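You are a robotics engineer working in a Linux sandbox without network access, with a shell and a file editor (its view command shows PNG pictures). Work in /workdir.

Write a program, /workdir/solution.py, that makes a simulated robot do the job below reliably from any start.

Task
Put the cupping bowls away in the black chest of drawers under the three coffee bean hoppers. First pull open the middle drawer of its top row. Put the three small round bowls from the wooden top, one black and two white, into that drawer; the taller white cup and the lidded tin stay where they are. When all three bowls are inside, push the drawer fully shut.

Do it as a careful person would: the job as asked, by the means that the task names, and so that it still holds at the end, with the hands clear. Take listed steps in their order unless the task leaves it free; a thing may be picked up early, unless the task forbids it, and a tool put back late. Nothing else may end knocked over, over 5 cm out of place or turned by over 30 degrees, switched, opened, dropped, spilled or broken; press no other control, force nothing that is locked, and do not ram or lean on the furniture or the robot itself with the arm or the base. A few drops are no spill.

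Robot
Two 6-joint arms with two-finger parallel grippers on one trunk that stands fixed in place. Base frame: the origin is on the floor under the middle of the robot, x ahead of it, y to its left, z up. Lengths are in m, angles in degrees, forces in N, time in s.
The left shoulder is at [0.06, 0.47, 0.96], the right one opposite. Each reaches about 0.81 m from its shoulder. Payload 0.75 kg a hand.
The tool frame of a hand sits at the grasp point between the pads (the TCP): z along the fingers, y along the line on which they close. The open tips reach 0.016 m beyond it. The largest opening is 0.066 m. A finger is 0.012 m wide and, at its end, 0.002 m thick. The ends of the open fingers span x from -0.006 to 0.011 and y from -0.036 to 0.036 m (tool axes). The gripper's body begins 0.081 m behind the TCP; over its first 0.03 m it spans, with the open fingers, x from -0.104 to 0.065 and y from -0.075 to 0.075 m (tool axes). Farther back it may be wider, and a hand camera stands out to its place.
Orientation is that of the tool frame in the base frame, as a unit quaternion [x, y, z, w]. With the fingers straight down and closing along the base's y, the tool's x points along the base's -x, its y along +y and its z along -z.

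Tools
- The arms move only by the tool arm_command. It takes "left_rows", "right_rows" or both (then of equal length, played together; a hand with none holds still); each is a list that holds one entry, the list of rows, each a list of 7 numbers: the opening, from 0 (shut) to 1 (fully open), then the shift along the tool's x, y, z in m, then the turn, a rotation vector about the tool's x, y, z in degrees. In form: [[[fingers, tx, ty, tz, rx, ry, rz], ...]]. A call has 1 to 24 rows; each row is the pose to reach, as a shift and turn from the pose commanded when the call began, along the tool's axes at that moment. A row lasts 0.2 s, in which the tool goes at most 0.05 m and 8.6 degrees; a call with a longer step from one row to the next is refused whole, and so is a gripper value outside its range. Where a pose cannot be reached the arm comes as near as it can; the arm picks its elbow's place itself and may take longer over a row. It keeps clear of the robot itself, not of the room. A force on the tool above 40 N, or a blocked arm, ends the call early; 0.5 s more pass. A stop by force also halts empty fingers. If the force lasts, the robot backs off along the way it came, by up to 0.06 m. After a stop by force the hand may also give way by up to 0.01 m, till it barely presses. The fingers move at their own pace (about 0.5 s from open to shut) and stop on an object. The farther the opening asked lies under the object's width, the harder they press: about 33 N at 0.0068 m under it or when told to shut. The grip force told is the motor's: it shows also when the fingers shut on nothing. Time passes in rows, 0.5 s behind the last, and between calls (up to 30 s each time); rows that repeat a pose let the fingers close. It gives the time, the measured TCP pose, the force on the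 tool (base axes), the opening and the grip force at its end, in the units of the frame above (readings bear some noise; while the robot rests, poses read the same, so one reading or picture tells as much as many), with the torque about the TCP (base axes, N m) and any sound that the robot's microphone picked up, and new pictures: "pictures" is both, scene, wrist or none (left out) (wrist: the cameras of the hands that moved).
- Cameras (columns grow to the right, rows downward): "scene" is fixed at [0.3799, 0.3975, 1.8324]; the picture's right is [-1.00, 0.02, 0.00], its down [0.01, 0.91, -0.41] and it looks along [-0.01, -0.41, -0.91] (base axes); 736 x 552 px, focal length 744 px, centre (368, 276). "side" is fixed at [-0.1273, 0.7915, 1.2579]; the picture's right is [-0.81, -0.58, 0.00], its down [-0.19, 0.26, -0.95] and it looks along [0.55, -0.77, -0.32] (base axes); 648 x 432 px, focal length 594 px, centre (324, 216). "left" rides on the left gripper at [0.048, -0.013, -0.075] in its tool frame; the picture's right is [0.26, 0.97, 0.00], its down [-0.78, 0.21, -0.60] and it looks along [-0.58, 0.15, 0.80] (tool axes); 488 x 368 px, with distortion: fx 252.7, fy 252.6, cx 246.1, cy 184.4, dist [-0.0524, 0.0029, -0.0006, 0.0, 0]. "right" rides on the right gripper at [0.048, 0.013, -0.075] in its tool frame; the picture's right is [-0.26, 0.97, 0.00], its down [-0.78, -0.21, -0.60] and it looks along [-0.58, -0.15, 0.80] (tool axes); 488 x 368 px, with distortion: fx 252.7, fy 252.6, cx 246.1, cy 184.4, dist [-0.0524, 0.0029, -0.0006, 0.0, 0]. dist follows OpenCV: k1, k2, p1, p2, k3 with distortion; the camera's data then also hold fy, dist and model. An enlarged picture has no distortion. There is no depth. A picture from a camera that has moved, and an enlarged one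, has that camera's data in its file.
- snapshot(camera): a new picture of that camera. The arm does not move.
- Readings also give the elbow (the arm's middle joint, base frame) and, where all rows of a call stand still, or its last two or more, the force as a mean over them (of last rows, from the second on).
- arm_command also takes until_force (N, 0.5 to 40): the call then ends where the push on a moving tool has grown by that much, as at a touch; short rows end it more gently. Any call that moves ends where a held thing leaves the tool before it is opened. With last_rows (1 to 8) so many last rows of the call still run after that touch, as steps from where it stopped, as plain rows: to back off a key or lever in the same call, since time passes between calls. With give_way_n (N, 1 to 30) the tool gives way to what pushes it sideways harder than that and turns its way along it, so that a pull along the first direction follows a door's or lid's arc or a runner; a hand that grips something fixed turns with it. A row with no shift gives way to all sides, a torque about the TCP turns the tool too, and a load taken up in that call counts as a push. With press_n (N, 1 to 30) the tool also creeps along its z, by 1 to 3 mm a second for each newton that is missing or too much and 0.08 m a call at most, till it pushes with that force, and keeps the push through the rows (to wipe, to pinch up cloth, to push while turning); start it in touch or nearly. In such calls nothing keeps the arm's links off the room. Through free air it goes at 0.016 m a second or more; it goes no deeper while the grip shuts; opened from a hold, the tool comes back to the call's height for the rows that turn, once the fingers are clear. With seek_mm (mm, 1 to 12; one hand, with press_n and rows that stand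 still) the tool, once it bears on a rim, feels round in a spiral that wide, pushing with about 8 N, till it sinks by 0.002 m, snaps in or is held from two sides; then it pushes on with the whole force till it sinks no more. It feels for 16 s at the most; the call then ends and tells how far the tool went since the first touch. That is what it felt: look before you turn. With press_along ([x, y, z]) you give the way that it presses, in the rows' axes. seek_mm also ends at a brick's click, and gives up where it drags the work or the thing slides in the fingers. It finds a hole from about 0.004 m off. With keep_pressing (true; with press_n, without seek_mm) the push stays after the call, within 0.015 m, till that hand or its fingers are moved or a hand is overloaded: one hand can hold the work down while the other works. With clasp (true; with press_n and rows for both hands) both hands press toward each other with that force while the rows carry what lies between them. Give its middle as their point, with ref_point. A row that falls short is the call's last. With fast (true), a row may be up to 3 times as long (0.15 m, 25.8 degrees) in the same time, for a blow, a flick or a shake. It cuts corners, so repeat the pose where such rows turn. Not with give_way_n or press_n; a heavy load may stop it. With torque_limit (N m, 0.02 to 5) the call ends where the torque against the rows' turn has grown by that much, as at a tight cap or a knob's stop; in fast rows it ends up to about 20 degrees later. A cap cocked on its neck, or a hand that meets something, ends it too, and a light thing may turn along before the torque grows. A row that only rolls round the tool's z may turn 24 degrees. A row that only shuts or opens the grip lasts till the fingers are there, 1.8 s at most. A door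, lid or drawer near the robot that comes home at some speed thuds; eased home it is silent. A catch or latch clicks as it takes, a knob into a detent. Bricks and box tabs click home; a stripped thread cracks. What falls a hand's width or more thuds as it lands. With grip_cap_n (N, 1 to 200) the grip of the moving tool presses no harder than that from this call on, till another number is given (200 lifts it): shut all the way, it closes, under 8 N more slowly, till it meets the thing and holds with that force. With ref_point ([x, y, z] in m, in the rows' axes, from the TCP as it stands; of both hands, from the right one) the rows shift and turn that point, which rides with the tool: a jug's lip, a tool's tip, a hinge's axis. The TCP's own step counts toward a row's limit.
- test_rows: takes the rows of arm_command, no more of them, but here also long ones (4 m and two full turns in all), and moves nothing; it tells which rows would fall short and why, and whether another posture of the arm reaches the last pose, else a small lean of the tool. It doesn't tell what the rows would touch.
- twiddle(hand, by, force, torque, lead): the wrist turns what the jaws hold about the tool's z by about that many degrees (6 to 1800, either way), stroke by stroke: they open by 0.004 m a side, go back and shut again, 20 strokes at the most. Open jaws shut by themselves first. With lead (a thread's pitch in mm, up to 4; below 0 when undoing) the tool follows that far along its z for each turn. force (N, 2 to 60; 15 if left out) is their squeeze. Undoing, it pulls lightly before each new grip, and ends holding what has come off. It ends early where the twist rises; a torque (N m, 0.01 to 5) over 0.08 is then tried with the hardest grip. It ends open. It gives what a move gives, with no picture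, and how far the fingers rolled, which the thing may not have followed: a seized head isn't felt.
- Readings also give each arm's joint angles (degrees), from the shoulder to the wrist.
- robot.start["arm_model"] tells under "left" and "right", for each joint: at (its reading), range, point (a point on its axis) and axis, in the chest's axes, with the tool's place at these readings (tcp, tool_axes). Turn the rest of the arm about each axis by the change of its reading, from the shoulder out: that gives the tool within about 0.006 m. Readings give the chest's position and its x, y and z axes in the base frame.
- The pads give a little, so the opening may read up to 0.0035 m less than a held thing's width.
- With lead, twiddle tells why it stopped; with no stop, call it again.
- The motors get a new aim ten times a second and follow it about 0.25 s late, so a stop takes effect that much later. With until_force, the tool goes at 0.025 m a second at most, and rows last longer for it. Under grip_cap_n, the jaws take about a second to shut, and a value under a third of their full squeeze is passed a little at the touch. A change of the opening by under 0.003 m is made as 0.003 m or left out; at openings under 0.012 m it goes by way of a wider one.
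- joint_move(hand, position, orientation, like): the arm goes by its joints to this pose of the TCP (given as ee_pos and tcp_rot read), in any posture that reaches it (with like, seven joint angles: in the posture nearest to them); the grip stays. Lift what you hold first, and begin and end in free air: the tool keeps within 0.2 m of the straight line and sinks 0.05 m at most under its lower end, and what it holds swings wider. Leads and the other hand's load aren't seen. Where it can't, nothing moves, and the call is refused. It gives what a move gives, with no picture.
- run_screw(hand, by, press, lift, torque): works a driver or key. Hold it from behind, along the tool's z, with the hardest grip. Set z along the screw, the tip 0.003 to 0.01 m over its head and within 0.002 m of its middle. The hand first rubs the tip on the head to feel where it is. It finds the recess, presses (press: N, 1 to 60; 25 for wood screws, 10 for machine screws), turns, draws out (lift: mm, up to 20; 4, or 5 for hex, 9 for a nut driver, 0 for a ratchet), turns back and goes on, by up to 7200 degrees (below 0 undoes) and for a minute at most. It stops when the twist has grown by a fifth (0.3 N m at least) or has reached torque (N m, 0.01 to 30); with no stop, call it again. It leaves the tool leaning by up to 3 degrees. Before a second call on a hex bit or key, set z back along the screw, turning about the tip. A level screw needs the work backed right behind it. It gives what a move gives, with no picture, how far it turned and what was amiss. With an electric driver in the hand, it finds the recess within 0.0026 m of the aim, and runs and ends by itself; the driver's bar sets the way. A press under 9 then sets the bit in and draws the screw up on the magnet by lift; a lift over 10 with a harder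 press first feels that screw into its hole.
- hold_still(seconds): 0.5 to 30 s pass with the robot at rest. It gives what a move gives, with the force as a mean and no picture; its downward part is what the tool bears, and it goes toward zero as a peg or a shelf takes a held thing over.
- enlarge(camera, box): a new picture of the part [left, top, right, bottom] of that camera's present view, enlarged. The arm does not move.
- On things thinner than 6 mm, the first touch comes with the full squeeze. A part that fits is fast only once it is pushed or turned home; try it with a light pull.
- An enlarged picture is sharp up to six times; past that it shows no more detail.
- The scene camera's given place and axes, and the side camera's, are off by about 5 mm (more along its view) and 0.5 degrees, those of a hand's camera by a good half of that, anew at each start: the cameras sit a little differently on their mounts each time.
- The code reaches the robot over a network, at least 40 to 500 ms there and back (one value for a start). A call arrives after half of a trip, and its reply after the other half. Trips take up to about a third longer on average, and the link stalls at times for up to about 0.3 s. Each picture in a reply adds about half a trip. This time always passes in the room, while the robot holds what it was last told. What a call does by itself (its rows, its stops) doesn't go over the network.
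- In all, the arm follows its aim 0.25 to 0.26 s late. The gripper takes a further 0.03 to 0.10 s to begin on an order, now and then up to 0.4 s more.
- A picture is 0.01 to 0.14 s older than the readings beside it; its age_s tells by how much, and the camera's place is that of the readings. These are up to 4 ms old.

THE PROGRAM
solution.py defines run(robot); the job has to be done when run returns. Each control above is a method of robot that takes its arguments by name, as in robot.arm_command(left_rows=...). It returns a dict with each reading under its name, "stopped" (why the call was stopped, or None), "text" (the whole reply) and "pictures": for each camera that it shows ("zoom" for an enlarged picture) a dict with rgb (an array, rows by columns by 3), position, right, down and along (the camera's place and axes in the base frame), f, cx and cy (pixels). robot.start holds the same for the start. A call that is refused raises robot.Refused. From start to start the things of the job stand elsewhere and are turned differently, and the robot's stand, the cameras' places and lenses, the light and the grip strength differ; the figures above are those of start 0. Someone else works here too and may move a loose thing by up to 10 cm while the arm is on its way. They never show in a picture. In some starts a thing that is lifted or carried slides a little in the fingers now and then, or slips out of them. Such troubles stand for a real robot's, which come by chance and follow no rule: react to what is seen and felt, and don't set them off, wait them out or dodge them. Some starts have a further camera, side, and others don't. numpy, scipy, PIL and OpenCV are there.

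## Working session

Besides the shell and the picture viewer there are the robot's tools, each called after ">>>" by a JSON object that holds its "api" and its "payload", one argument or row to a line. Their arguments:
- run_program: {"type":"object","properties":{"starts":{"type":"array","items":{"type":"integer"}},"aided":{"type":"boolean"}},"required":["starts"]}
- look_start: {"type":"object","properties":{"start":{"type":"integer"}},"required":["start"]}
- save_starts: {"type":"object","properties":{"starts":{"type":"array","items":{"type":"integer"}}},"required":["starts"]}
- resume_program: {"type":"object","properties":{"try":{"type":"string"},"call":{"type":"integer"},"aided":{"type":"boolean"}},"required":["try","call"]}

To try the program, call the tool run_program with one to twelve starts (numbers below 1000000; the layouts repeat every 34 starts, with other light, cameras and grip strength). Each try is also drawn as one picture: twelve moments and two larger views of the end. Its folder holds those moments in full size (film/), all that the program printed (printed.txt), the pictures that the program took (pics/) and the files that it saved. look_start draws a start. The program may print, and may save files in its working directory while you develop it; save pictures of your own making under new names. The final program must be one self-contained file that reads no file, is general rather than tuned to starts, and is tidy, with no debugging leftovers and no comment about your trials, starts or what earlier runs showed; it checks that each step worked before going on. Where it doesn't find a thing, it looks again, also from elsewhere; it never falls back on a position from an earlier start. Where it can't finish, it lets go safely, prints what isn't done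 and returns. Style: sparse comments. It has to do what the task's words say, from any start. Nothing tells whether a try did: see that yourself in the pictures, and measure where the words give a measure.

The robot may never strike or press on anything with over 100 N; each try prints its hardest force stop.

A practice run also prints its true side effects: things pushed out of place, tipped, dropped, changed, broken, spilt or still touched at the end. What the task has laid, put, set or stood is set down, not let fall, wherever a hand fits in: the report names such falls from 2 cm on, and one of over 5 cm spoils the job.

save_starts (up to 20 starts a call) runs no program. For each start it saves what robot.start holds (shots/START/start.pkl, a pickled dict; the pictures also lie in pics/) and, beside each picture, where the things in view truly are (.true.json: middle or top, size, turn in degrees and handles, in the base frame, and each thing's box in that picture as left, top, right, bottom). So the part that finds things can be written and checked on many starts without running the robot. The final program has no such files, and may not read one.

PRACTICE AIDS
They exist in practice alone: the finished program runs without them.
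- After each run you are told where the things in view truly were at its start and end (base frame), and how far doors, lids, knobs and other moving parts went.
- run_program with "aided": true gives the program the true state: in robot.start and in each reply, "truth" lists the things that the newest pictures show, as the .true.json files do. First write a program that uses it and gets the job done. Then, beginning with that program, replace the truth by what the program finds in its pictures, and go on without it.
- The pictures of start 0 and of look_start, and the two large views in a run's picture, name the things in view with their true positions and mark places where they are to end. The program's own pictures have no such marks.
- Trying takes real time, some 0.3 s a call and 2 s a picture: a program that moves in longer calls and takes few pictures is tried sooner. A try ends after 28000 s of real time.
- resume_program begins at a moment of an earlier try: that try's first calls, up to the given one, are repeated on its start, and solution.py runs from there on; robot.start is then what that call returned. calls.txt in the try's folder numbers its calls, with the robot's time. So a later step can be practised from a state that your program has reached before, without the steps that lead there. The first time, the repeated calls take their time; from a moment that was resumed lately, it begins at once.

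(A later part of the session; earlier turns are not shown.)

```bash
cd /workdir && cat src/task.py
```

```text
# ---------------------------------------------------------------- moving

QUICK, STEADY, SLOW = 0.035, 0.02, 0.008


class Limb(Arm):
    """Moves an arm, making up for the way its soft joints trail their aim."""

    def __init__(self, hand, belief, robot):
        super().__init__(hand, belief)
        self.robot, self.opening, self.grip, self.way_out, self.parked = robot, 1.0, None, None, False
        self.lag = rad([[-0.2, -1.2, -0.7, -0.4, -0.4, -0.4], [0.2, 0.4, 0.4, 0.4, 0.4, 0.4]])
        self.read(robot.start)
        self.aim = self.q
        self.lens = self.view(robot.start["pictures"][hand])
        p, R = forward(self.shoulder, self.q)[:2]
        self.lens.p, self.lens.R = (self.lens.p - p) @ R, R.T @ self.lens.R

    def read(self, reply):
        R = Rotation.from_quat(reply[f"{self.hand}_tcp_rot"]).as_matrix()
        self.q = inverse(self.shoulder, np.array(reply[f"{self.hand}_ee_pos"]), R)
        self.width, self.force = reply[f"{self.hand}_width"], np.array(reply[f"{self.hand}_force"])
        self.angles = reply[f"{self.hand}_joint angles"]

    @property
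    def holds(self):
        return self.opening == 0 and 0.0015 < self.width < 0.016

    def view(self, picture):
        view, (p, R) = View(picture), forward(self.shoulder, self.q)[:2]
        for finger in np.split(fingers(self.width / JAW), 2):
            view.cover(placed(finger, p, R))
        return view

    def send(self, aims):
        (p0, R0), (p, R) = (forward(self.shoulder, q)[:2] for q in (self.aim, aims))
        rows = np.c_[np.full(len(p), self.opening), (p - p0) @ R0, np.degrees(turn_of(R0.T @ R))]
        reply = self.robot.arm_command(**{f"{self.hand}_rows": [rows.tolist()]})
        self.read(reply)
        halt = reply["stopped"] or next((reply[key] for key in reply if "out of reach" in key), None)
        self.aim = aims[-1]
        if halt:
            self.anchor()
        return halt

    def anchor(self):
        """Tells the arm to stay where it is, so that its aim is known exactly."""
        self.aim = self.q + self.lag.mean(0)
        p, R = forward(self.shoulder, self.aim)[:2]
        try:
            self.read(self.robot.joint_move(hand=self.hand, position=p.tolist(), like=list(self.angles),
                                            orientation=Rotation.from_matrix(R).as_quat().tolist()))
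        except self.robot.Refused:
            self.aim = self.q

    def follow(self, path, pace, free=True):
        """Runs along a joint path; gives the reason if the arm was halted."""
        start, lead = self.q, self.aim - self.q
        path, aims = resample([start, *path], 0.004), [self.aim]
        for q, step in zip(path[1:], np.diff(path, axis=0)):
            lead = np.clip(lead + 6 * step, np.minimum(self.lag[0], lead), np.maximum(self.lag[1], lead))
            aims.append(q + lead)
        p, R = forward(self.shoulder, aims)[:2]
        turns = norm(turn_of(np.swapaxes(R[:-1], 1, 2) @ R[1:]))
        rows = np.r_[0, np.cumsum(np.maximum(norm(np.diff(p, axis=0)) / pace, turns / min(0.12, 5 * pace)) + 1e-9)]
        marks = np.linspace(0, rows[-1], int(rows[-1]) + 2)[1:]
        aims = np.stack([np.interp(marks, rows, joint) for joint in np.transpose(aims)], 1)
        for first in range(0, len(aims), 24):
            halt = self.send(aims[first:first + 24])
            if halt:
                return halt
        for way, edge in zip((-1, 1), self.lag):
            moved = free & (way * (path[-1] - path[max(len(path) - 12, 0)]) > 0.003) & (np.abs(self.q - start) > 0.002)
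            edge[moved] = np.clip(self.aim - self.q, -0.06, 0.06)[moved]
        self.lag[:] = np.sort(self.lag, 0)
        return None

    def move(self, path, pace, within=None):
        halt = self.follow(path, pace)
        for _ in range(3 if within else 0):
            marks = [placed(RAIL[[0, -1]] * [[0], [1]], *self.pose(q)) for q in (self.q, path[-1])]
            if not halt and norm(marks[0] - marks[1]).max() > within:
                halt = self.follow(path[-1:], SLOW)
        if halt:
            raise Trouble(f"the {self.hand} arm was halted: {halt}")

    @property
    def u(self):
        return self.pose(self.q)[0][0]

    def press(self, way, force, goal):
        """Leads the hand along u by small steps; tells whether it met that force before it passed the goal."""
        for _ in range(20):
            if way * (self.u - goal) > 0:
                return False
            p, R = self.pose(self.aim)
            step = self.joints(p + [way * 0.001, 0, 0], R) - self.aim
            firm = -way * self.force @ self.belief.place.R[:, 0] > force or norm(self.force) > 32
            if firm or self.send(self.aim + step[None] * 0.008 / np.abs(step[:3]).max()):
                break
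        return True

    def jaws(self, opening):
        self.opening = opening
        self.send(np.array([self.aim] * 2))

    def back_out(self):
        """Goes back along the way that led into a narrow place."""
        path, self.way_out = self.way_out, None
        if path is not None:
            path = resample(path, 0.02)
            self.follow(path[np.argmin(norm(path - self.q)):], 0.012)


# ---------------------------------------------------------------- the job

COUNT = 3
RIM_RADII = [0.0425, BOWL_R]
TOP_AREA = np.array([0.0, 0.41, -0.46, 0.2])


def grid_points(u0, u1, v0, v1, z):
    return level_grid(u0, u1, v0, v1, z, 0.035).reshape(-1, 3)


class Job:
    def __init__(self, robot):
        self.robot, self.rng = robot, np.random.default_rng(0)
        self.limbs = {hand: Limb(hand, None, robot) for hand in HANDS}
        self.pulled, self.bowls, self.tin, self.stowed = 0.0, None, None, []
        self.main = self.belief = self.fixed = self.source = None
        self.drawer = Room()
        for box in [*drawer_boxes(0), handle_box(0)]:
            self.drawer.add_box(box)

    # ------------------------------------------------------------ what is where

    def room(self, limb, drawer=True, without=None):
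        room = self.fixed.copy()
        if drawer:
            for box in [*drawer_boxes(self.pulled), handle_box(0) - np.array([1, 1, 0, 0, 0, 0]) * self.pulled]:
                room.add_box(box)
        for at in self.stowed:
            room.add_bowl(at + [TRAVEL - self.pulled, 0], FLOOR_Z)
        if self.bowls is None:
            room.add_box((*TOP[:4], TOP_Z, KNOB_Z))
        else:
            room.add_post(self.tin, TIN_R + 0.003, TOP_Z, LID_Z)
            room.add_post(self.tin, 0.014, LID_Z, KNOB_Z)
        for k, at in enumerate(self.bowls or []):
            if k != without:
                room.add_bowl(at, TOP_Z)
        for other in self.limbs.values():
            if other is not limb:
                hand = placed(other.shape(1), *other.pose(other.q))
                room.add_box(np.c_[hand.min(0), hand.max(0)].ravel())
                for point in resample(other.skeleton(other.q), 0.07):
                    room.add_post(point, 0.05, point[2] - 0.05, point[2] + 0.05)
        return room

    def sight_blocks(self):
        return solids(self.pulled) + ([] if self.tin is None else [post_box(self.tin, 0.035, TOP_Z, LID_Z - 0.005)])

    def scene_view(self, picture):
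        view = View(picture)
        for limb in self.limbs.values():
            p, R, elbow, wrist = forward(limb.shoulder, limb.q)
            for part in (fingers(limb.width / JAW), RAIL, MOTOR, BLOCK):
                view.cover(placed(part, p, R))
            for a, b in ((limb.shoulder, elbow), (elbow, wrist)):
                view.cover(np.vstack([end + way * 0.04 * np.eye(3) for end in (a, b) for way in (1, -1)]))
        return view

    def look(self, limb=None, pulls=None, slide=0.0015):
        """A new picture from that hand, or else of the scene, set into the furniture frame."""
        name = limb.hand if limb else "scene"
        picture = self.robot.snapshot(camera=name)["pictures"][name]
        view = limb.view(picture) if limb else self.scene_view(picture)
        if limb and limb.grip:
            self.check_grip(limb, view)
            view.cover(placed(limb.grip.points, *forward(limb.shoulder, limb.q)[:2]))
        clutter = [post_box(at, 0.04, TOP_Z, TOP_Z + BOWL_H) for at in self.bowls or []]
        pulled = self.belief.observe(view, name, limb and limb.q, pulls or [self.pulled], slide, clutter)[1]
        self.pulled = float(np.clip(pulled, 0, TRAVEL))
        return view

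    def find_chest(self):
        picture = self.robot.start["pictures"]["scene"]
        rivals = [[score, Belief(place, self.rng)] for score, place in chest_guesses(self.scene_view(picture))]
        for parked in (False, True):
            for rival in rivals:
                rival[0] += rival[1].observe(self.scene_view(picture), "scene", None, [0.0])[0]
            score, self.belief = max(rivals, key=lambda rival: rival[0])
            self.fixed = fixed_room(self.belief.place)
            for limb in self.limbs.values():
                limb.belief = self.belief
            self.main = min(self.limbs.values(), key=lambda limb: norm(limb.shoulder - self.belief.place.origin))
            if not parked:
                for limb in sorted(self.limbs.values(), key=lambda limb: abs(limb.q[0])):
                    self.park(limb)
                picture = self.robot.snapshot(camera="scene")["pictures"]["scene"]
        if score < 100:
            raise Trouble("the chest of drawers is not to be seen")

    def look_round(self, limb, targets):
        """Yields the scene's picture, then the hand's from places that show what has been seen least."""
        weights = np.ones(len(targets))
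        for camera in (None, limb, limb, limb, limb):
            if camera:
                room = self.room(limb)
                self.go(limb, viewpoint(limb, limb.lens, room, limb.q, targets, weights, self.sight_blocks(),
                                        self.rng).path, 1.0, room)
            view = self.look(camera)
            seen = view.shows(view.project(targets)) & ~hidden(view.p, targets, self.sight_blocks())
            weights[seen] *= 0.15 if camera else 0.5
            yield view

    def survey(self, limb):
        """Finds the tin and the bowls that still stand on the top."""
        wanted, views, rims = COUNT - len(self.stowed), [], []
        targets = np.vstack([grid_points(0.03, 0.37, -0.43, -0.08, TOP_Z + BOWL_H),
                             grid_points(0.03, 0.1, -0.06, 0.16, TOP_Z + BOWL_H)])
        if self.tin is None:
            targets = np.vstack([targets, grid_points(0.26, 0.4, -0.4, -0.18, LID_Z)])
        for view in self.look_round(limb, targets):
            views.append(view)
            rims.append(Rims(view, TOP_AREA, TOP_Z + BOWL_H, RIM_RADII, solids(0)))
            if len(views) == 1:
                continue
            # A rim and the lid look alike, so the bowls are blanked out before the lid is sought.
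            bowls = rounds_in(rims, 0.2 + 0.04 * len(views))[:wanted]
            blanks = [BOWL + [*at, TOP_Z + BOWL_H] for at in bowls]
            lids = [Rims(view.without(blanks), TOP_AREA, LID_Z, [TIN_R], solids(0)) for view in views]
            tins = rounds_in(lids, (0.14 if self.tin is None else 0.3) + 0.02 * len(views))
            tin = tins[0] if tins else self.tin
            bowls = [at for at in bowls if tin is None or norm(at - tin) > 0.07]
            if tin is not None and len(bowls) == wanted:
                break
        if tin is None:
            raise Trouble("the tin is not to be seen")
        self.tin, self.bowls = tin, sorted(bowls, key=norm)

    def take_stock(self):
        self.measure_drawer(0.0)
        self.survey(self.main)
        return True

    def inspect_drawer(self, count):
        """Looks for that many bowls in the open drawer, most keenly for the newest."""
        area = np.array([INSIDE[0] - TRAVEL + 0.03, INSIDE[1] - TRAVEL - 0.03, -0.085, 0.085])
        spots = self.stowed + (self.stowed[-1:] if len(self.stowed) == count else [*CORNERS, (0, 0)])
        rims = []
        for view in self.look_round(self.main, np.vstack([BOWL[:24:2] + [*at, FLOOR_Z + BOWL_H] for at in spots])):
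            rims.append(Rims(view, area, FLOOR_Z + BOWL_H, RIM_RADII, solids(self.pulled)))
            bowls = rounds_in(rims, 0.15 + 0.03 * len(rims))[:count]
            if len(rims) > 1 and len(bowls) == count:
                break
        self.stowed = [at - [TRAVEL - self.pulled, 0] for at in bowls]

    # ------------------------------------------------------------ free moves

    def go(self, limb, goal, opening, room=None, within=None):
        room = room or self.room(limb)
        limb.opening, limb.parked = opening, False
        for tries_left in (2, 1, 0):
            path = route(limb, room, limb.q, goal, max(opening, limb.width / JAW), self.rng, limb.grip)
            if path is None:
                raise Trouble(f"the {limb.hand} arm has no free way")
            try:
                return limb.move(path, STEADY if limb.grip else QUICK, within)
            except Trouble:
                if not tries_left or (limb.grip and not limb.holds):
                    raise

    def park(self, limb):
        room = self.room(limb)
        goals = rad([(swing, -30, 105, 0, 105, 0) for swing in (0, 15, -15, 30, -30)])
        gaps = np.minimum(limb.clearance(room, goals, limb.shape(1)), 0.05)
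        self.go(limb, goals[np.argmax(gaps)], 1.0, room)
        limb.parked = True

    # ------------------------------------------------------------ the drawer

    def stroke(self, planner, opening):
        """Brings the hand before the drawer, checks the aim by its camera, and gives the rest of the path."""
        limb = self.main
        plan = planner(limb, self.room(limb, drawer=False))
        if plan.gap < 0.002:
            raise Trouble("the hand has no room at the drawer")
        p, R = limb.pose(plan.path)
        self.go(limb, plan.path[0], opening)
        self.look(limb)
        limb.move(limb.joints(p, R)[:1], SLOW, 0.004)
        limb.way_out = limb.joints(p, R)[2::-1]
        limb.move(limb.joints(p, R)[:2], 0.012, 0.003)
        return plan, p, R

    def measure_drawer(self, felt, stop=None):
        """Looks how far the drawer is open; tells whether it is at the stop that the hand has felt."""
        before, self.pulled = self.pulled, float(np.clip(felt, 0, TRAVEL)) if stop is None else stop
        edge = np.linspace((-self.pulled, -0.16, 0.83), (-self.pulled, 0.16, 0.83), 12)
        limb, room = self.main, self.room(self.main)
        targets = np.vstack([edge, edge + [0.045, 0, 0.04], edge * [0, 1, 0] + [0, 0, TOP_Z]])
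        self.go(limb, viewpoint(limb, limb.lens, room, limb.q, targets, np.ones(len(targets)), solids(self.pulled),
                                self.rng).path, 1.0, room)
        others = [x for x in (before, (before + self.pulled) / 2) if abs(x - self.pulled) > 0.06]
        self.look(limb, [self.pulled] + others, 0.006 if stop is None else 0.002)
        return stop is not None and abs(self.pulled - stop) < 0.008

    def drive(self, path, way, to_stop):
        """Takes the drawer along the hand's path and eases it to its end; tells whether a stop was felt there."""
        limb, path = self.main, resample(path, 0.004)
        u = limb.pose(path)[0][:, 0]
        first = min(np.searchsorted(way * u, way * limb.u + 0.005), len(path) - 2)
        ease = max(np.searchsorted(way * u, way * u[-1] - 0.015), first + 1)
        halt = limb.follow(path[first:ease], 0.009, free=False) or limb.follow(path[ease:], 0.002, free=False)
        firm = to_stop and (halt or limb.press(way, 20 if way > 0 else 17, u[-1] + way * 0.016))
        if firm and not halt and way > 0 and limb.u < u[-1] - 0.002:
            limb.press(way, 30, u[-1])
        return bool(firm) and way * (u[-1] - limb.u) < 0.005

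    def unlatch(self):
        """Pulls till the catch lets go. Rocking the hand on the bar gets round the joints' friction."""
        limb = self.main
        goal, (p, R) = limb.u - 0.01, limb.pose(limb.aim)
        rolls = rot(1, rad(np.arange(-18, 7, 4))) @ R
        here = np.tile(limb.pose(limb.q)[0], (len(rolls), 1))
        rolls = rolls[limb.judge(self.room(limb, drawer=False), here, rolls, limb.shape(0.1))[0] > 0.003]
        limb.press(-1, 27, goal)
        for force in (25, 28, 31, 31):
            if limb.u < goal or not limb.holds or len(rolls) < 2:
                break
            limb.send(np.linspace(limb.aim, limb.joints(p, rolls[0]), 7)[1:])
            limb.press(-1, force, goal)
            if limb.u > goal:
                limb.send(limb.joints(np.tile(limb.pose(limb.aim)[0], (len(rolls), 1)), rolls))
        return limb.u < goal

    def pull_handle(self):
        limb = self.main
        plan, p, R = self.stroke(lambda arm, room: pull_plan(arm, room, self.drawer, self.pulled, self.rng), WIDE)
        self.look(limb)
        path = limb.joints(p, R)
        limb.move(path[1:2], SLOW, 0.003)
        limb.move(path[2:3], SLOW, 0.002)
        limb.jaws(0.0)
        if not limb.holds:
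            raise Trouble("the fingers missed the handle")
        limb.way_out = None
        loose = self.pulled > 0.02 or self.unlatch()
        at_stop = loose and self.drive(path[2:-1], -1, -p[-2, 0] > TRAVEL - 0.002)
        limb.anchor()
        p, R = limb.pose(limb.q)
        limb.jaws(0.4)
        limb.follow([limb.joints(p - 0.032 * R[:, 2], R), limb.joints(p - 0.034 * R[:, 2] + 0.02 * UP, R)], SLOW)
        return self.measure_drawer(-p[0], TRAVEL if at_stop else None)

    def shove(self, way):
        limb, pulled, stop = self.main, self.pulled, 0.0 if way > 0 else TRAVEL
        plan, p, R = self.stroke(lambda arm, room: shove_plan(arm, room, self.drawer, pulled, way, self.rng), 0.0)
        limb.way_out, goal = None, pulled - way * plan.detail[-1]
        at_stop = self.drive(limb.joints(p, R)[1:-2], way, abs(goal - stop) < 0.002)
        here, R = limb.pose(limb.q)
        limb.follow(limb.joints(here + p[-2:] - p[-3], np.array([R] * 2)), 0.012)
        return self.measure_drawer(goal + p[-3, 0] - here[0], stop if at_stop else None)

    def open_drawer(self):
        at_stop = self.pull_handle() if self.pulled < 0.11 else self.shove(-1)
        return at_stop or self.pulled > TRAVEL - 0.003

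    # ------------------------------------------------------------ the bowls

    def check_grip(self, limb, view):
        """Measures in the hand's picture how the bowl hangs in the fingers."""
        grip, (p, R) = limb.grip, forward(limb.shoulder, limb.q)[:2]
        given = view.p, view.R
        view.p, view.R = ((view.p - p) @ R - grip.p) @ grip.R, grip.R.T @ R.T @ view.R
        arm = view.p - np.array([0, -grip.side * PINCH_R, -0.01])
        swing = np.r_[np.cross(np.eye(3), arm).T, np.eye(3)]
        spread = np.diag(np.r_[0.003, 0.002, 0.005, [1e-3] * 4] ** 2)
        spread[:6, :6] += swing @ np.diag([0.08, 0.15, 0.05]) ** 2 @ swing.T
        edges = Edges().circle(RIM_RADII[0], -0.001).circle(RIM_RADII[1], -0.002)
        match = align(view, edges, [], spread, self.rng)
        if match.score > 5:
            back = turn(match.change[3:6]).T
            axis = grip.R @ back[:, 2]
            centre = grip.p + grip.R @ (view.p - back @ (view.p + match.change[:3]))
            limb.grip = Grip(grip.side, np.arctan2(-axis[0], -axis[2]), np.arcsin(axis[1]), centre)
        view.p, view.R = given

    def picks(self, limb, room, at):
        return {side: pick_choices(limb, room, at, side) for side in (1, -1)}

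    def order_front(self):
        """The front corner to fill first: the one that leaves the easier way into the other."""
        def last_worth(corner):
            room = self.room(self.main)
            room.add_bowl(corner, FLOOR_Z)
            return stow_plan(self.main, room, [], 0, self.rng).worth

        return np.sign(max(CORNERS, key=last_worth)[1])

    def next_bowl(self):
        """Takes one bowl to the drawer or, where no grip suits both places, to a handier spot on the top."""
        main = self.main
        self.survey(main)
        if len(self.bowls) + len(self.stowed) < COUNT:
            self.inspect_drawer(COUNT - len(self.bowls))
        if len(self.stowed) == COUNT:
            return True
        if not self.bowls:
            raise Trouble("a bowl is to be seen neither on the top nor in the drawer")
        to_come = COUNT - 1 - len(self.stowed)
        half = self.order_front() if to_come == 1 else 0
        direct = []
        for k, at in enumerate(self.bowls):
            room = self.room(main, without=k)
            picks = self.picks(main, room, at)
            if best_of(picks[1] + picks[-1]).gap > 0.003:
                direct.append((stow_plan(main, room, self.stowed, to_come, self.rng, picks, half=half), k))
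                if direct[-1][0].gap > 0.011:
                    break
        plan, k = max(direct, key=lambda pair: pair[0].worth, default=(None, None))
        gap = plan.gap if plan else -1
        if gap < 0.008 and self.relay(stow_plan(main, self.room(main), self.stowed, to_come, self.rng, half=half), gap):
            return False
        if gap < 0.002:
            raise Trouble("no bowl can be brought into the drawer")
        self.take(main, k, plan.detail[0], plan.detail[4])
        self.stow(plan, to_come)
        return len(self.stowed) == COUNT

    def relay(self, ideal, to_beat):
        last = (ideal.detail[0] < 0) * len(TILTS) + np.argmin(np.abs(TILTS - ideal.detail[4]))
        for k, at in enumerate(self.bowls if ideal.gap > to_beat + 0.002 else []):
            others = self.bowls[:k] + self.bowls[k + 1:]
            places = [at] + [spot for spot in SPOTS if all(norm(spot - other) > 0.115 for other in others)]
            choices = {}
            for hand, limb in self.limbs.items():
                room = self.room(limb, without=k)
                choices[hand] = [sum(self.picks(limb, room, place).values(), []) for place in places]
            tables = {hand: np.array([[pick.worth for pick in row] for row in rows]) for hand, rows in choices.items()}
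            worth, hand, to, index = relay_hop(tables, tables[self.main.hand][:, last])
            if worth > max(to_beat, 0.001):
                limb, detail = self.limbs[hand], choices[hand][to][index].detail
                if limb is not self.main:
                    self.park(self.main)
                    self.survey(limb)
                    k = int(np.argmin(norm(np.array(self.bowls) - at)))
                self.take(limb, k, detail[0], detail[3])
                self.set_down(limb, places[to], detail)
                return True
        return False

    def take(self, limb, k, side, tilt):
        at = self.bowls[k]
        pick, = pick_choices(limb, self.room(limb, without=k), at, side, np.array([tilt]))
        if pick.gap < 0.002:
            raise Trouble("the hand has no room at the bowl")

        def way():
            p, R = pick_poses(at, *pick.detail)
            return limb.joints(p, np.broadcast_to(R, (len(p), 3, 3)))

        self.go(limb, way()[0], WIDE)
        for stage in (0, 1):
            area = np.repeat(at, 2) + [-0.03, 0.03, -0.03, 0.03]
            rims = Rims(self.look(limb), area, TOP_Z + BOWL_H, RIM_RADII, solids(0))
            score, found = rims.near(at, 0.02)
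            if score < 0.06:
                raise Trouble("the bowl is no longer where it was seen")
            at = self.bowls[k] = found
            limb.way_out = way()[2::-1]
            limb.move(way()[stage:stage + 2], SLOW, 0.002)
        limb.jaws(0.0)
        if not limb.holds:
            raise Trouble("the fingers missed the rim")
        limb.grip, limb.way_out, self.source = Grip(side, tilt), None, (self.bowls.pop(k), pick.detail)
        limb.move(way()[3:], SLOW, 0.006)
        self.look(limb)
        if not limb.holds:
            raise Trouble("the bowl slipped from the fingers")
        if limb.grip.p @ limb.grip.R[:, 2] < -0.006:
            raise Trouble("the bowl has slid toward the fingertips")

    def set_down(self, limb, at, detail):
        grip = limb.grip
        R = attitude(detail[1], grip.lean + detail[0] * detail[2], grip.tilt)
        p = resting(at[None], TOP_Z, grip, R[None])[0]
        self.go(limb, limb.joints(p + LIFT * UP, R), 0.0)
        self.look(limb)
        p = resting(at[None], TOP_Z, limb.grip, R[None])[0]
        limb.move([limb.joints(p + 0.012 * UP, R)], SLOW, 0.003)
        limb.follow([limb.joints(p, R)], 0.004, free=False)
        limb.jaws(0.5)
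        limb.grip = None
        self.bowls.append(at)
        limb.move([limb.joints(p + 0.065 * unit(UP - R[:, 2]), R)], 0.012)

    def stow(self, plan, to_come):
        limb = self.main
        room = self.room(limb)

        def fitted():
            yaw, half = plan.detail[3], np.sign(plan.detail[2]) * (to_come == 1)
            return stow_search(limb, room, self.stowed, to_come, self.rng, limb.grip.side, (yaw - 0.4, yaw + 0.4),
                               grip=limb.grip, seed=plan.detail, half=half).run(25)

        plan = fitted()
        if plan.gap < 0.006:
            plan = best_of([plan, stow_plan(limb, room, self.stowed, to_come, self.rng, grip=limb.grip)])
        if plan.gap < 0.001:
            raise Trouble("the bowl hangs badly for the drawer")
        self.go(limb, plan.path[-1], 0.0, room)
        self.look(limb)
        plan = fitted()
        p, R = limb.pose(plan.path)
        limb.way_out = plan.path
        limb.move(plan.path[:6:-1], 0.012, 0.003)
        self.look(limb)
        path = limb.way_out = limb.joints(p, R)
        limb.move(path[7:1:-1], SLOW, 0.002)
        if not limb.holds:
            raise Trouble("the bowl slipped from the fingers")
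        limb.follow(path[1::-1], 0.005, free=False)
        limb.jaws(AJAR)
        limb.grip = None
        limb.move(path[:3], 0.005)
        limb.back_out()
        self.stowed.append(plan.detail[1:3])
        self.inspect_drawer(len(self.stowed))

    # ------------------------------------------------------------ the whole

    def recover(self):
        """Leaves narrow places and sets down what is still held."""
        for limb in self.limbs.values():
            if not limb.holds:
                limb.grip = None
            if limb.way_out is not None and not limb.grip:
                limb.jaws(max(limb.opening, AJAR))
            limb.back_out()
            if limb.grip:
                self.set_down(limb, *self.source)
            if limb is not self.main and not limb.parked:
                self.park(limb)

    def achieve(self, step, tries):
        """Repeats the step till it tells that its aim is reached."""
        last = "the tries are used up"
        for _ in range(tries):
            try:
                self.recover()
                if step():
                    return
            except Trouble as trouble:
                print("Trying again:", trouble)
                last = trouble
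        raise Trouble(last)

    def run(self):
        for limb in self.limbs.values():
            limb.anchor()
        self.find_chest()
        self.achieve(self.take_stock, 3)
        self.achieve(self.open_drawer, 6)
        self.achieve(self.next_bowl, 16)
        self.achieve(lambda: self.shove(1), 5)

    def withdraw(self):
        for step in (self.recover, lambda: self.park(self.main)) if self.main else ():
            try:
                step()
            except (Trouble, self.robot.Refused) as trouble:
                print("While withdrawing:", trouble)


def run(robot):
    job = Job(robot)
    try:
        job.run()
        outcome = "Done: the three bowls are in the drawer and it is shut."
    except (Trouble, robot.Refused) as trouble:
        outcome = (f"Not done: {trouble}. {len(job.stowed)} of {COUNT} bowls are in the drawer, "
                   f"which stands {job.pulled:.3f} m open.")
    job.withdraw()
    print(outcome)
```

```bash
cd /workdir && cat src/plan.py
```

```text
# ---------------------------------------------------------------- planning

LEAN, PINCH_R, PINCH_DEPTH = rad(11), 0.043, 0.003
WIDE, AJAR, LIFT = 0.6, 0.3, 0.025
TILTS = rad(np.arange(-48, 49, 8))
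Plan = namedtuple("Plan", "worth gap path detail")


class Grip:
    """A bowl pinched at its rim: the side of the jaws it hangs on, and the hand's tilt and lean when it is level."""

    def __init__(self, side, tilt, lean=None, p=None):
        self.side, self.tilt, self.lean = side, tilt, side * LEAN if lean is None else lean
        self.R = np.swapaxes(attitude(0, self.lean, tilt), -1, -2)
        self.p = self.R @ [0, side * PINCH_R, PINCH_DEPTH] if p is None else p
        self.points = placed(BOWL, self.p, self.R)


class Arm:
    """Joint readings of one arm against the true poses of its hand in the furniture frame."""

    def __init__(self, hand, belief):
        self.hand, self.belief, self.shoulder, self.body = hand, belief, SHOULDER[hand], body(hand)

    def pose(self, q):
        place = self.belief.place
        p, R = forward(self.shoulder, q + self.belief.offsets(self.hand))[:2]
        return place.local(p), place.R.T @ R

    def joints(self, p, R):
        place = self.belief.place
        return inverse(self.shoulder, place.base(p), place.R @ R) - self.belief.offsets(self.hand)

    def skeleton(self, q):
        joints = forward(self.shoulder, q + self.belief.offsets(self.hand))[2:]
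        return [self.belief.place.local(x) for x in (self.shoulder + 0 * joints[0], *joints)]

    def shape(self, opening):
        return np.vstack([self.body, fingers(opening)])

    def clearance(self, room, q, points, pose=None):
        p, R = pose or self.pose(q)
        shoulder, elbow, wrist = self.skeleton(q)
        t = np.linspace(0, 1, 9)[:, None]
        links = elbow[..., None, :] + np.concatenate([t * (wrist - elbow)[..., None, :],
                                                      t[2::2] * 0.55 * (shoulder - elbow)[..., None, :]], -2)
        ends = placed(np.array([(-0.11, 0, -0.115), (-0.07, 0, -0.14), (0, 0.07, -0.09), (0, -0.07, -0.09)]), p, R)
        return np.minimum.reduce([room.distance(placed(points, p, R)).min(-1), room.distance(links).min(-1) - 0.025,
                                  segment_distance(ends, elbow, wrist).min(-1) - 0.035,
                                  segment_distance(ends, shoulder, elbow).min(-1) - 0.06])

    def judge(self, room, p, R, points):
        """Clearance at each pose, with the joints' room to move counted as a distance too."""
        q = self.joints(p, R)
        gap = np.minimum(self.clearance(room, q, points, (p, R)), 0.012 + 0.15 * joint_room(q))
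        return np.where(joint_room(q) < 0, np.minimum(gap, 0.3 * joint_room(q)), gap), q


def soft_min(gaps, softness=0.004):
    least = gaps.min(-1)
    return least - softness * np.log(np.exp((least[..., None] - gaps) / softness).sum(-1))


def jumps(q):
    return np.maximum(np.abs(np.diff(q, axis=-2)).max((-1, -2)) - 0.7, 0) * 0.1


def between(keys, counts):
    parts = [keys[..., :1, :]]
    for k, count in enumerate(counts):
        t = np.arange(1, count + 1)[:, None] / count
        parts.append(keys[..., k:k + 1, :] * (1 - t) + keys[..., k + 1:k + 2, :] * t)
    return np.concatenate(parts, -2)


class Search:
    """Differential evolution over build(parameters) -> worth, gap, joint path.

    The parameters from index calm on begin near the middle of their range."""
    SIZE = 70

    def __init__(self, build, bounds, rng, calm=None, seed=None):
        self.build, self.rng = build, rng
        self.low, self.high = np.array(bounds, float).T
        herd = rng.uniform(-1, 1, (6 * self.SIZE, len(bounds)))
        if calm is not None:
            herd[:, calm:] *= rng.uniform(0, 0.6, (len(herd), 1))
        herd = (self.low + self.high) / 2 + herd * (self.high - self.low) / 2
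        if seed is not None:
            near = rng.normal(0, 0.05, (self.SIZE, len(bounds))) * np.linspace(0, 1, self.SIZE)[:, None] ** 0.5
            herd[:self.SIZE] = np.clip(seed + near * (self.high - self.low), self.low, self.high)
        values = np.concatenate([build(part)[0] for part in np.split(herd, 6)])
        best = np.argsort(-values)[:self.SIZE]
        self.herd, self.values = herd[best], values[best]

    def run(self, rounds):
        herd, values, rng, size = self.herd, self.values, self.rng, self.SIZE
        for _ in range(rounds):
            leaders = herd[np.argsort(-values)[rng.integers(size // 5, size=size)]]
            a, b = herd[rng.integers(size, size=(2, size))]
            trial = herd + rng.uniform(0.3, 0.9, (size, 1)) * (leaders - herd + a - b)
            trial = np.clip(np.where(rng.random(herd.shape) < 0.85, trial, herd), self.low, self.high)
            tried = self.build(trial)[0]
            better = tried > values
            herd[better], values[better] = trial[better], tried[better]
        best = herd[np.argmax(values)].copy()
        worth, gap, path = self.build(best[None])
        return Plan(float(worth[0]), float(gap[0]), path[0], best)


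def best_of(plans):
    return max(plans, key=lambda plan: plan.worth)


def race(searches, rounds=(20, 25, 45)):
    """Runs the searches side by side, dropping the worse half at each stage."""
    for count in rounds:
        ranked = sorted(((search.run(count), search) for search in searches), key=lambda pair: -pair[0].worth)
        searches = [search for _, search in ranked[:(len(ranked) + 1) // 2]]
    return ranked[0][0]


def both_ways(limit):
    return -limit, limit


def pick_poses(at, side, yaw, lean, tilt):
    """The hand on its way to the rim, on it, and lifted."""
    yaw, lean, tilt = np.broadcast_arrays(yaw, lean, tilt)
    R = attitude(yaw, side * (LEAN + lean), tilt)
    p = np.r_[at, TOP_Z + BOWL_H - PINCH_DEPTH] - side * PINCH_R * rot(2, yaw)[..., 1]
    back = unit(UP - R[..., 2])
    return np.stack([p + 0.065 * back, p + 0.033 * back, p, p + LIFT * UP], -2), R[..., None, :, :]


def pick_choices(arm, room, at, side, tilts=TILTS):
    """The best way to the rim for each tilt; the room must not hold this bowl."""
    tilt, yaw, lean = np.meshgrid(tilts, rad(np.arange(0, 360, 9)), rad([-14, -7, 0, 7, 14]), indexing="ij")
    tilt, yaw, lean = (x.reshape(len(tilts), -1) for x in (tilt, yaw, lean))
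    p, R = pick_poses(at, side, yaw, lean, tilt)
    R = np.broadcast_to(R, p.shape + (3,))
    q = arm.joints(p, R)
    gap = 0.3 * joint_room(q).min(-1)
    for k, usable in enumerate(gap > 0):
        gap[k, usable] = arm.judge(room, p[k, usable], R[k, usable], arm.shape(WIDE))[0].min(-1)
    worth = np.minimum(gap, 0.024) + 0.05 * gap - 0.08 * lean ** 2 - 0.004 * tilt ** 2 - jumps(q)
    return [Plan(worth[k, n], gap[k, n], q[k, n], (side, yaw[k, n], lean[k, n], tilt[k, n]))
            for k, n in enumerate(worth.argmax(1))]


CORNERS = np.array([(-0.092, 0.057), (-0.092, -0.057)])


def spare_room(at, stowed, to_come):
    """The gap that a bowl at this place leaves to the places where later bowls go in easily."""
    if to_come == 0:
        return np.full(len(at), 0.05)
    if to_come == 2:
        return norm(at[:, None] - CORNERS).min(-1) - 2 * BOWL_R
    easy = level_grid(-0.094, -0.05, -0.058, 0.06, 0, 0.0145).reshape(-1, 3)[:, :2]
    gaps = norm(at[:, None] - easy) - 0.008
    for other in stowed:
        gaps = np.minimum(gaps, norm(easy - other) + 0.006)
    return gaps.max(-1) - 2 * BOWL_R


def resting(at, level, grip, R):
    """Where the TCP is when the held bowl, in that attitude, touches down with its foot at the given place."""
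    foot = (R @ (grip.p - BOWL_H * grip.R[..., 2])[..., None])[..., 0]
    lowest = (grip.points * R[..., None, 2, :]).sum(-1).min(-1)
    return np.c_[at - foot[:, :2], level - lowest]


def stow_search(arm, room, stowed, to_come, rng, side, yaws, picks=None, grip=None, seed=None, half=0):
    """A way out of the drawer from the floor up, for a held bowl or together with the grip to take."""
    shape, ajar = arm.shape(0.08), fingers(AJAR, FINGER[FINGER[:, 2] > -0.03])

    def build(x):
        side, at, yaw, tilt, tip, aside, first_turn, rise, leave = np.split(x, [1, 3, 4, 5, 7, 9, 12, 18], axis=1)
        held = grip or Grip(side[0, 0], tilt[:, 0])
        angles = np.c_[yaw, held.lean + tip[:, 0], held.tilt + tip[:, 1]]
        first = np.c_[resting(at, FLOOR_Z, held, attitude(*angles.T)), angles]
        second = first + np.c_[(rot(2, yaw[:, 0])[:, :2, :2] @ aside[..., None])[..., 0], 0 * yaw + 0.024, first_turn]
        third = second + rise
        last = third + np.insert(leave, 2, TOP_Z + BOWL_H + 0.015 - third[:, 2], axis=1)
        keys = np.stack([first, second, third, last], 1)
        way = between(keys, (2, 5, 5))
        p, R = way[..., :3], attitude(*np.moveaxis(way[..., 3:], -1, 0))
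        hand, q = arm.judge(room, p, R, shape)
        gaps = np.c_[hand, room.distance(placed(held.points[..., None, :, :], p, R)).min(-1) + 0.005,
                     room.distance(placed(ajar, p[:, :3], R[:, :3])).min(-1) + 0.007,
                     room.distance(np.c_[at, 0 * yaw + FLOOR_Z + BOWL_H - 0.01]) - BOWL_R + 0.005,
                     spare_room(at, stowed, to_come) + 0.004]
        if picks:
            gaps = np.c_[gaps, np.interp(held.tilt, TILTS, [pick.worth for pick in picks]) - 0.002]
        strain = 0.03 * (tip ** 2).sum(1) + 0.004 * (np.diff(keys[..., 3:], axis=1) ** 2).sum((1, 2))
        return soft_min(gaps) - strain - jumps(q), gaps.min(1), q

    bounds = [(side, side), (-0.105, 0.05), (-0.068 * (half <= 0), 0.068 * (half >= 0)), yaws, TILTS[[0, -1]]]
    bounds += map(both_ways, [0.36, 0.25, 0.025, 0.006, 0.2, 0.15, 0.2, 0.07, 0.05])
    bounds += [(0.03, 0.09), *map(both_ways, [0.8, 0.3, 0.4, 0.05, 0.06, 0.6, 0.35, 0.35])]
    return Search(build, bounds, rng, calm=5, seed=seed)


QUARTERS = [(yaw - 0.9, yaw + 0.9) for yaw in rad([45, 135, 225, 315])]


def stow_plan(arm, room, stowed, to_come, rng, picks=None, grip=None, half=0):
    sides = [grip.side] if grip else [1, -1]
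    return race([stow_search(arm, room, stowed, to_come, rng, side, yaws, picks and picks[side], grip, half=half)
                 for side in sides for yaws in QUARTERS])


def route(arm, room, start, goal, opening, rng, grip=None):
    """A short way with room to spare; a held bowl stays level, low, and over the top or the drawer."""
    points = arm.shape(opening) if grip is None else np.vstack([arm.shape(opening), grip.points])
    count = int(np.clip(np.abs(goal - start).max() / 0.2, 4, 9))
    thirds = np.linspace(start, goal, 4)

    def build(x):
        q = between(thirds + np.pad(x.reshape(-1, 2, 6), ((0, 0), (1, 1), (0, 0))), [count] * 3)
        p, R = arm.pose(q)
        gaps = np.minimum(arm.clearance(room, q, points, (p, R)), 0.03 + 0.2 * joint_room(q))
        toll = 1 + (np.maximum(0.045 - gaps, 0) / 0.012) ** 3
        if grip:
            u, v, z = np.moveaxis(p + R @ grip.p, -1, 0)
            off = np.minimum(np.maximum(0.025 - u, np.abs(v) - 0.43), np.maximum(-0.12 - u, np.abs(v) - 0.08))
            slant = np.arccos(np.clip(R[..., 2, :] @ grip.R[:, 2], -1, 1))
            toll += (np.maximum(off, 0) / 0.012) ** 2 + (slant / 0.2) ** 4 + (np.maximum(z - 0.99, 0) / 0.03) ** 2
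        steps = norm(np.diff(p, axis=1)) + 0.06 * norm(np.diff(q, axis=1))
        return -(steps * (toll[:, 1:] + toll[:, :-1])).sum(1), gaps.min(1), q

    needed = min(0.012, arm.clearance(room, thirds[::3], points).min() - 0.004)
    for scale in (0.5, 0.9, 1.3):
        bounds = [both_ways(scale * limit) for limit in (0.7, 0.8, 0.9, 1.2, 0.9, 1.2) * 2]
        path = resample(Search(build, bounds, rng, calm=0, seed=np.zeros(12)).run(int(70 * scale)).path, 0.012)
        if arm.clearance(room, path, points).min() > needed and joint_room(path).min() > min(
                joint_room(thirds).min(), 0) - 0.08:
            return path
    return None


def viewpoint(arm, lens, room, start, targets, weights, boxes, rng):
    """Joints near the present ones at which the hand's camera sees the targets from above."""
    points = arm.shape(1.0)

    def build(q):
        p, R = arm.pose(q)
        eye = (p + R @ lens.p)[:, None]
        seen = lens.shows(lens.project((targets - p[:, None]) @ R)) & ~hidden(eye, targets, boxes)
        steep = np.clip((unit(eye - targets)[..., 2] - 0.25) / 0.45, 0, 1)
        near = np.clip(np.minimum(norm(eye - targets) / 0.15, 0.35 / norm(eye - targets)), 0, 1)
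        aimed = (unit(targets - eye) * (R @ lens.R[:, 2])[:, None]).sum(-1).mean(1)
        gap = arm.clearance(room, q, points, (p, R))
        worth = (seen * steep * near) @ weights / weights.sum() + 0.1 * aimed - 0.02 * ((q - start) ** 2).sum(1)
        return worth - 40 * np.maximum(0.033 - gap, 0) - 3 * np.maximum(0.95 - p[:, 2], 0), gap, q

    return race([Search(build, np.c_[Q_LOW + 0.12, Q_HIGH - 0.12], rng) for _ in range(3)], (20, 30))


def stroke_worth(arm, room, drawer, p, R, pulled, opening, gain):
    """Rates a hand that works on the moving drawer, which only the ends of its fingers may touch."""
    points = arm.shape(opening)
    gaps, q = arm.judge(room, p, R, points)
    riding = placed(points[points[:, 2] < -0.025], p + pulled[..., None] * [1, 0, 0], R)
    gaps = np.minimum(gaps, drawer.distance(riding).min(-1) + 0.003)
    worth = gain + 0.5 * np.minimum(gaps, 0.022).mean(1) + 2 * np.minimum(gaps.min(1) - 0.007, 0)
    return worth + 0.2 * np.minimum(gaps.min(1), 0.02) - jumps(q), gaps.min(1), q


def pull_plan(arm, room, drawer, pulled, rng):
    """Way in, grip on the handle's bar, pull as far as the arm has room, and way out."""
    along = np.r_[0, 0, np.linspace(0, 1, 9), 1]
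    back = np.r_[0.09, 0.04, np.zeros(9), 0.032]

    def build(x):
        side, v, dip, swing, more_dip, more_swing, reach = np.split(x, 7, axis=1)
        R = rot(1, -dip - more_dip * along) @ attitude(side * np.pi / 2, 0, side * (swing + more_swing * along))
        out = pulled + reach * along
        p = np.stack(np.broadcast_arrays(-out, v, HANDLE_Z), -1) - back[:, None] * R[..., 2]
        strain = 0.03 * (dip - 1.05) ** 2 + 0.008 * swing ** 2 + 0.008 * more_dip ** 2 + 0.04 * more_swing ** 2 + v ** 2
        return stroke_worth(arm, room, drawer, p, R, out, WIDE, (0.4 * reach - strain)[:, 0])

    bounds = [(-0.025, 0.025), (0.85, 1.3), (-0.6, 0.6), (-0.6, 0.2), (-0.3, 0.3), (0.0, TRAVEL - pulled)]
    return race([Search(build, [(side, side), *bounds], rng) for side in (1, -1)], (25, 25))


def shove_plan(arm, room, drawer, pulled, way, rng):
    """A stroke with the shut fingers: inward on the front (way 1), or outward on the wall behind it (way -1)."""
    along = np.r_[0, 0, np.linspace(0, 1, 9), 1, 1]
    off, back = np.r_[0.014, 0.014, np.zeros(9), 0.02, 0.03], np.r_[0.055, np.zeros(11), 0.055] + 0.016
    face, edge, left = (PANEL[0], PANEL[5], pulled) if way > 0 else (INSIDE[0], INSIDE[5], TRAVEL - pulled)
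    ends = fingers(0, FINGER[FINGER[:, 2] > -0.03]) - [0, 0, 0.016]

    def build(x):
        first, change, (v, z, reach) = x[:, None, :3], x[:, None, 3:6], np.split(x[:, 6:], 3, axis=1)
        roll, dip, swing = np.moveaxis(first + change * along[:, None], -1, 0)
        R = rot(1, -way * dip) @ rot(0, swing) @ attitude(roll, 0, 0)
        ahead, _, above = np.moveaxis(ends @ np.swapaxes(R, -1, -2), -1, 0)
        touch = (way * ahead - np.maximum(z[..., None] + above - edge, 0)).max(-1)
        out = pulled - way * reach * along
        p = np.stack(np.broadcast_arrays(face - out - way * (off + touch), v, z), -1) - back[:, None] * R[..., 2]
        strain = 0.002 * (change[:, 0] ** 2).sum(1) + 0.004 * (swing ** 2).mean(1) + 0.3 * v[:, 0] ** 2
        return stroke_worth(arm, room, drawer, p, R, out, 0.0,
                            0.07 * reach[:, 0] - strain - 0.01 * np.maximum(0.5 - dip, 0).mean(1))

    bounds = [(0.0, 1.4), (-0.8, 0.8), (-0.9, 0.9), (-0.7, 0.9), (-0.6, 0.6), (-0.08, 0.08),
              (0.826, 0.84) if way > 0 else (0.815, 0.828), (min(0.05, left), left)]
    return race([Search(build, [rolls, *bounds], rng) for rolls in QUARTERS], (20, 25, 25))


SPOTS = [np.array([0.058, v]) for v in np.arange(-0.34, 0.13, 0.045)]


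def relay_hop(tables, final):
    """The first move on the best way from place 0 to a place where the last grip is good.

    tables[hand] holds the worth of each grip at each place; gives the worth, the hand, the place and the grip."""
    onward, best = np.r_[-1, final[1:]], (-1.0,)
    for _ in range(3):
        further = onward.copy()
        for hand, table in tables.items():
            move, rest = np.minimum(table[:, None], table[None]), onward[None, :, None]
            worth = np.minimum(move, rest) + 0.1 * np.minimum(np.maximum(move, rest), 0.024) - 0.004
            best = max(best, (worth[0].max(), hand, *np.unravel_index(np.argmax(worth[0]), worth[0].shape)))
            further[1:] = np.maximum(further[1:], worth[1:].max((1, 2)))
        onward = further
    return best
```

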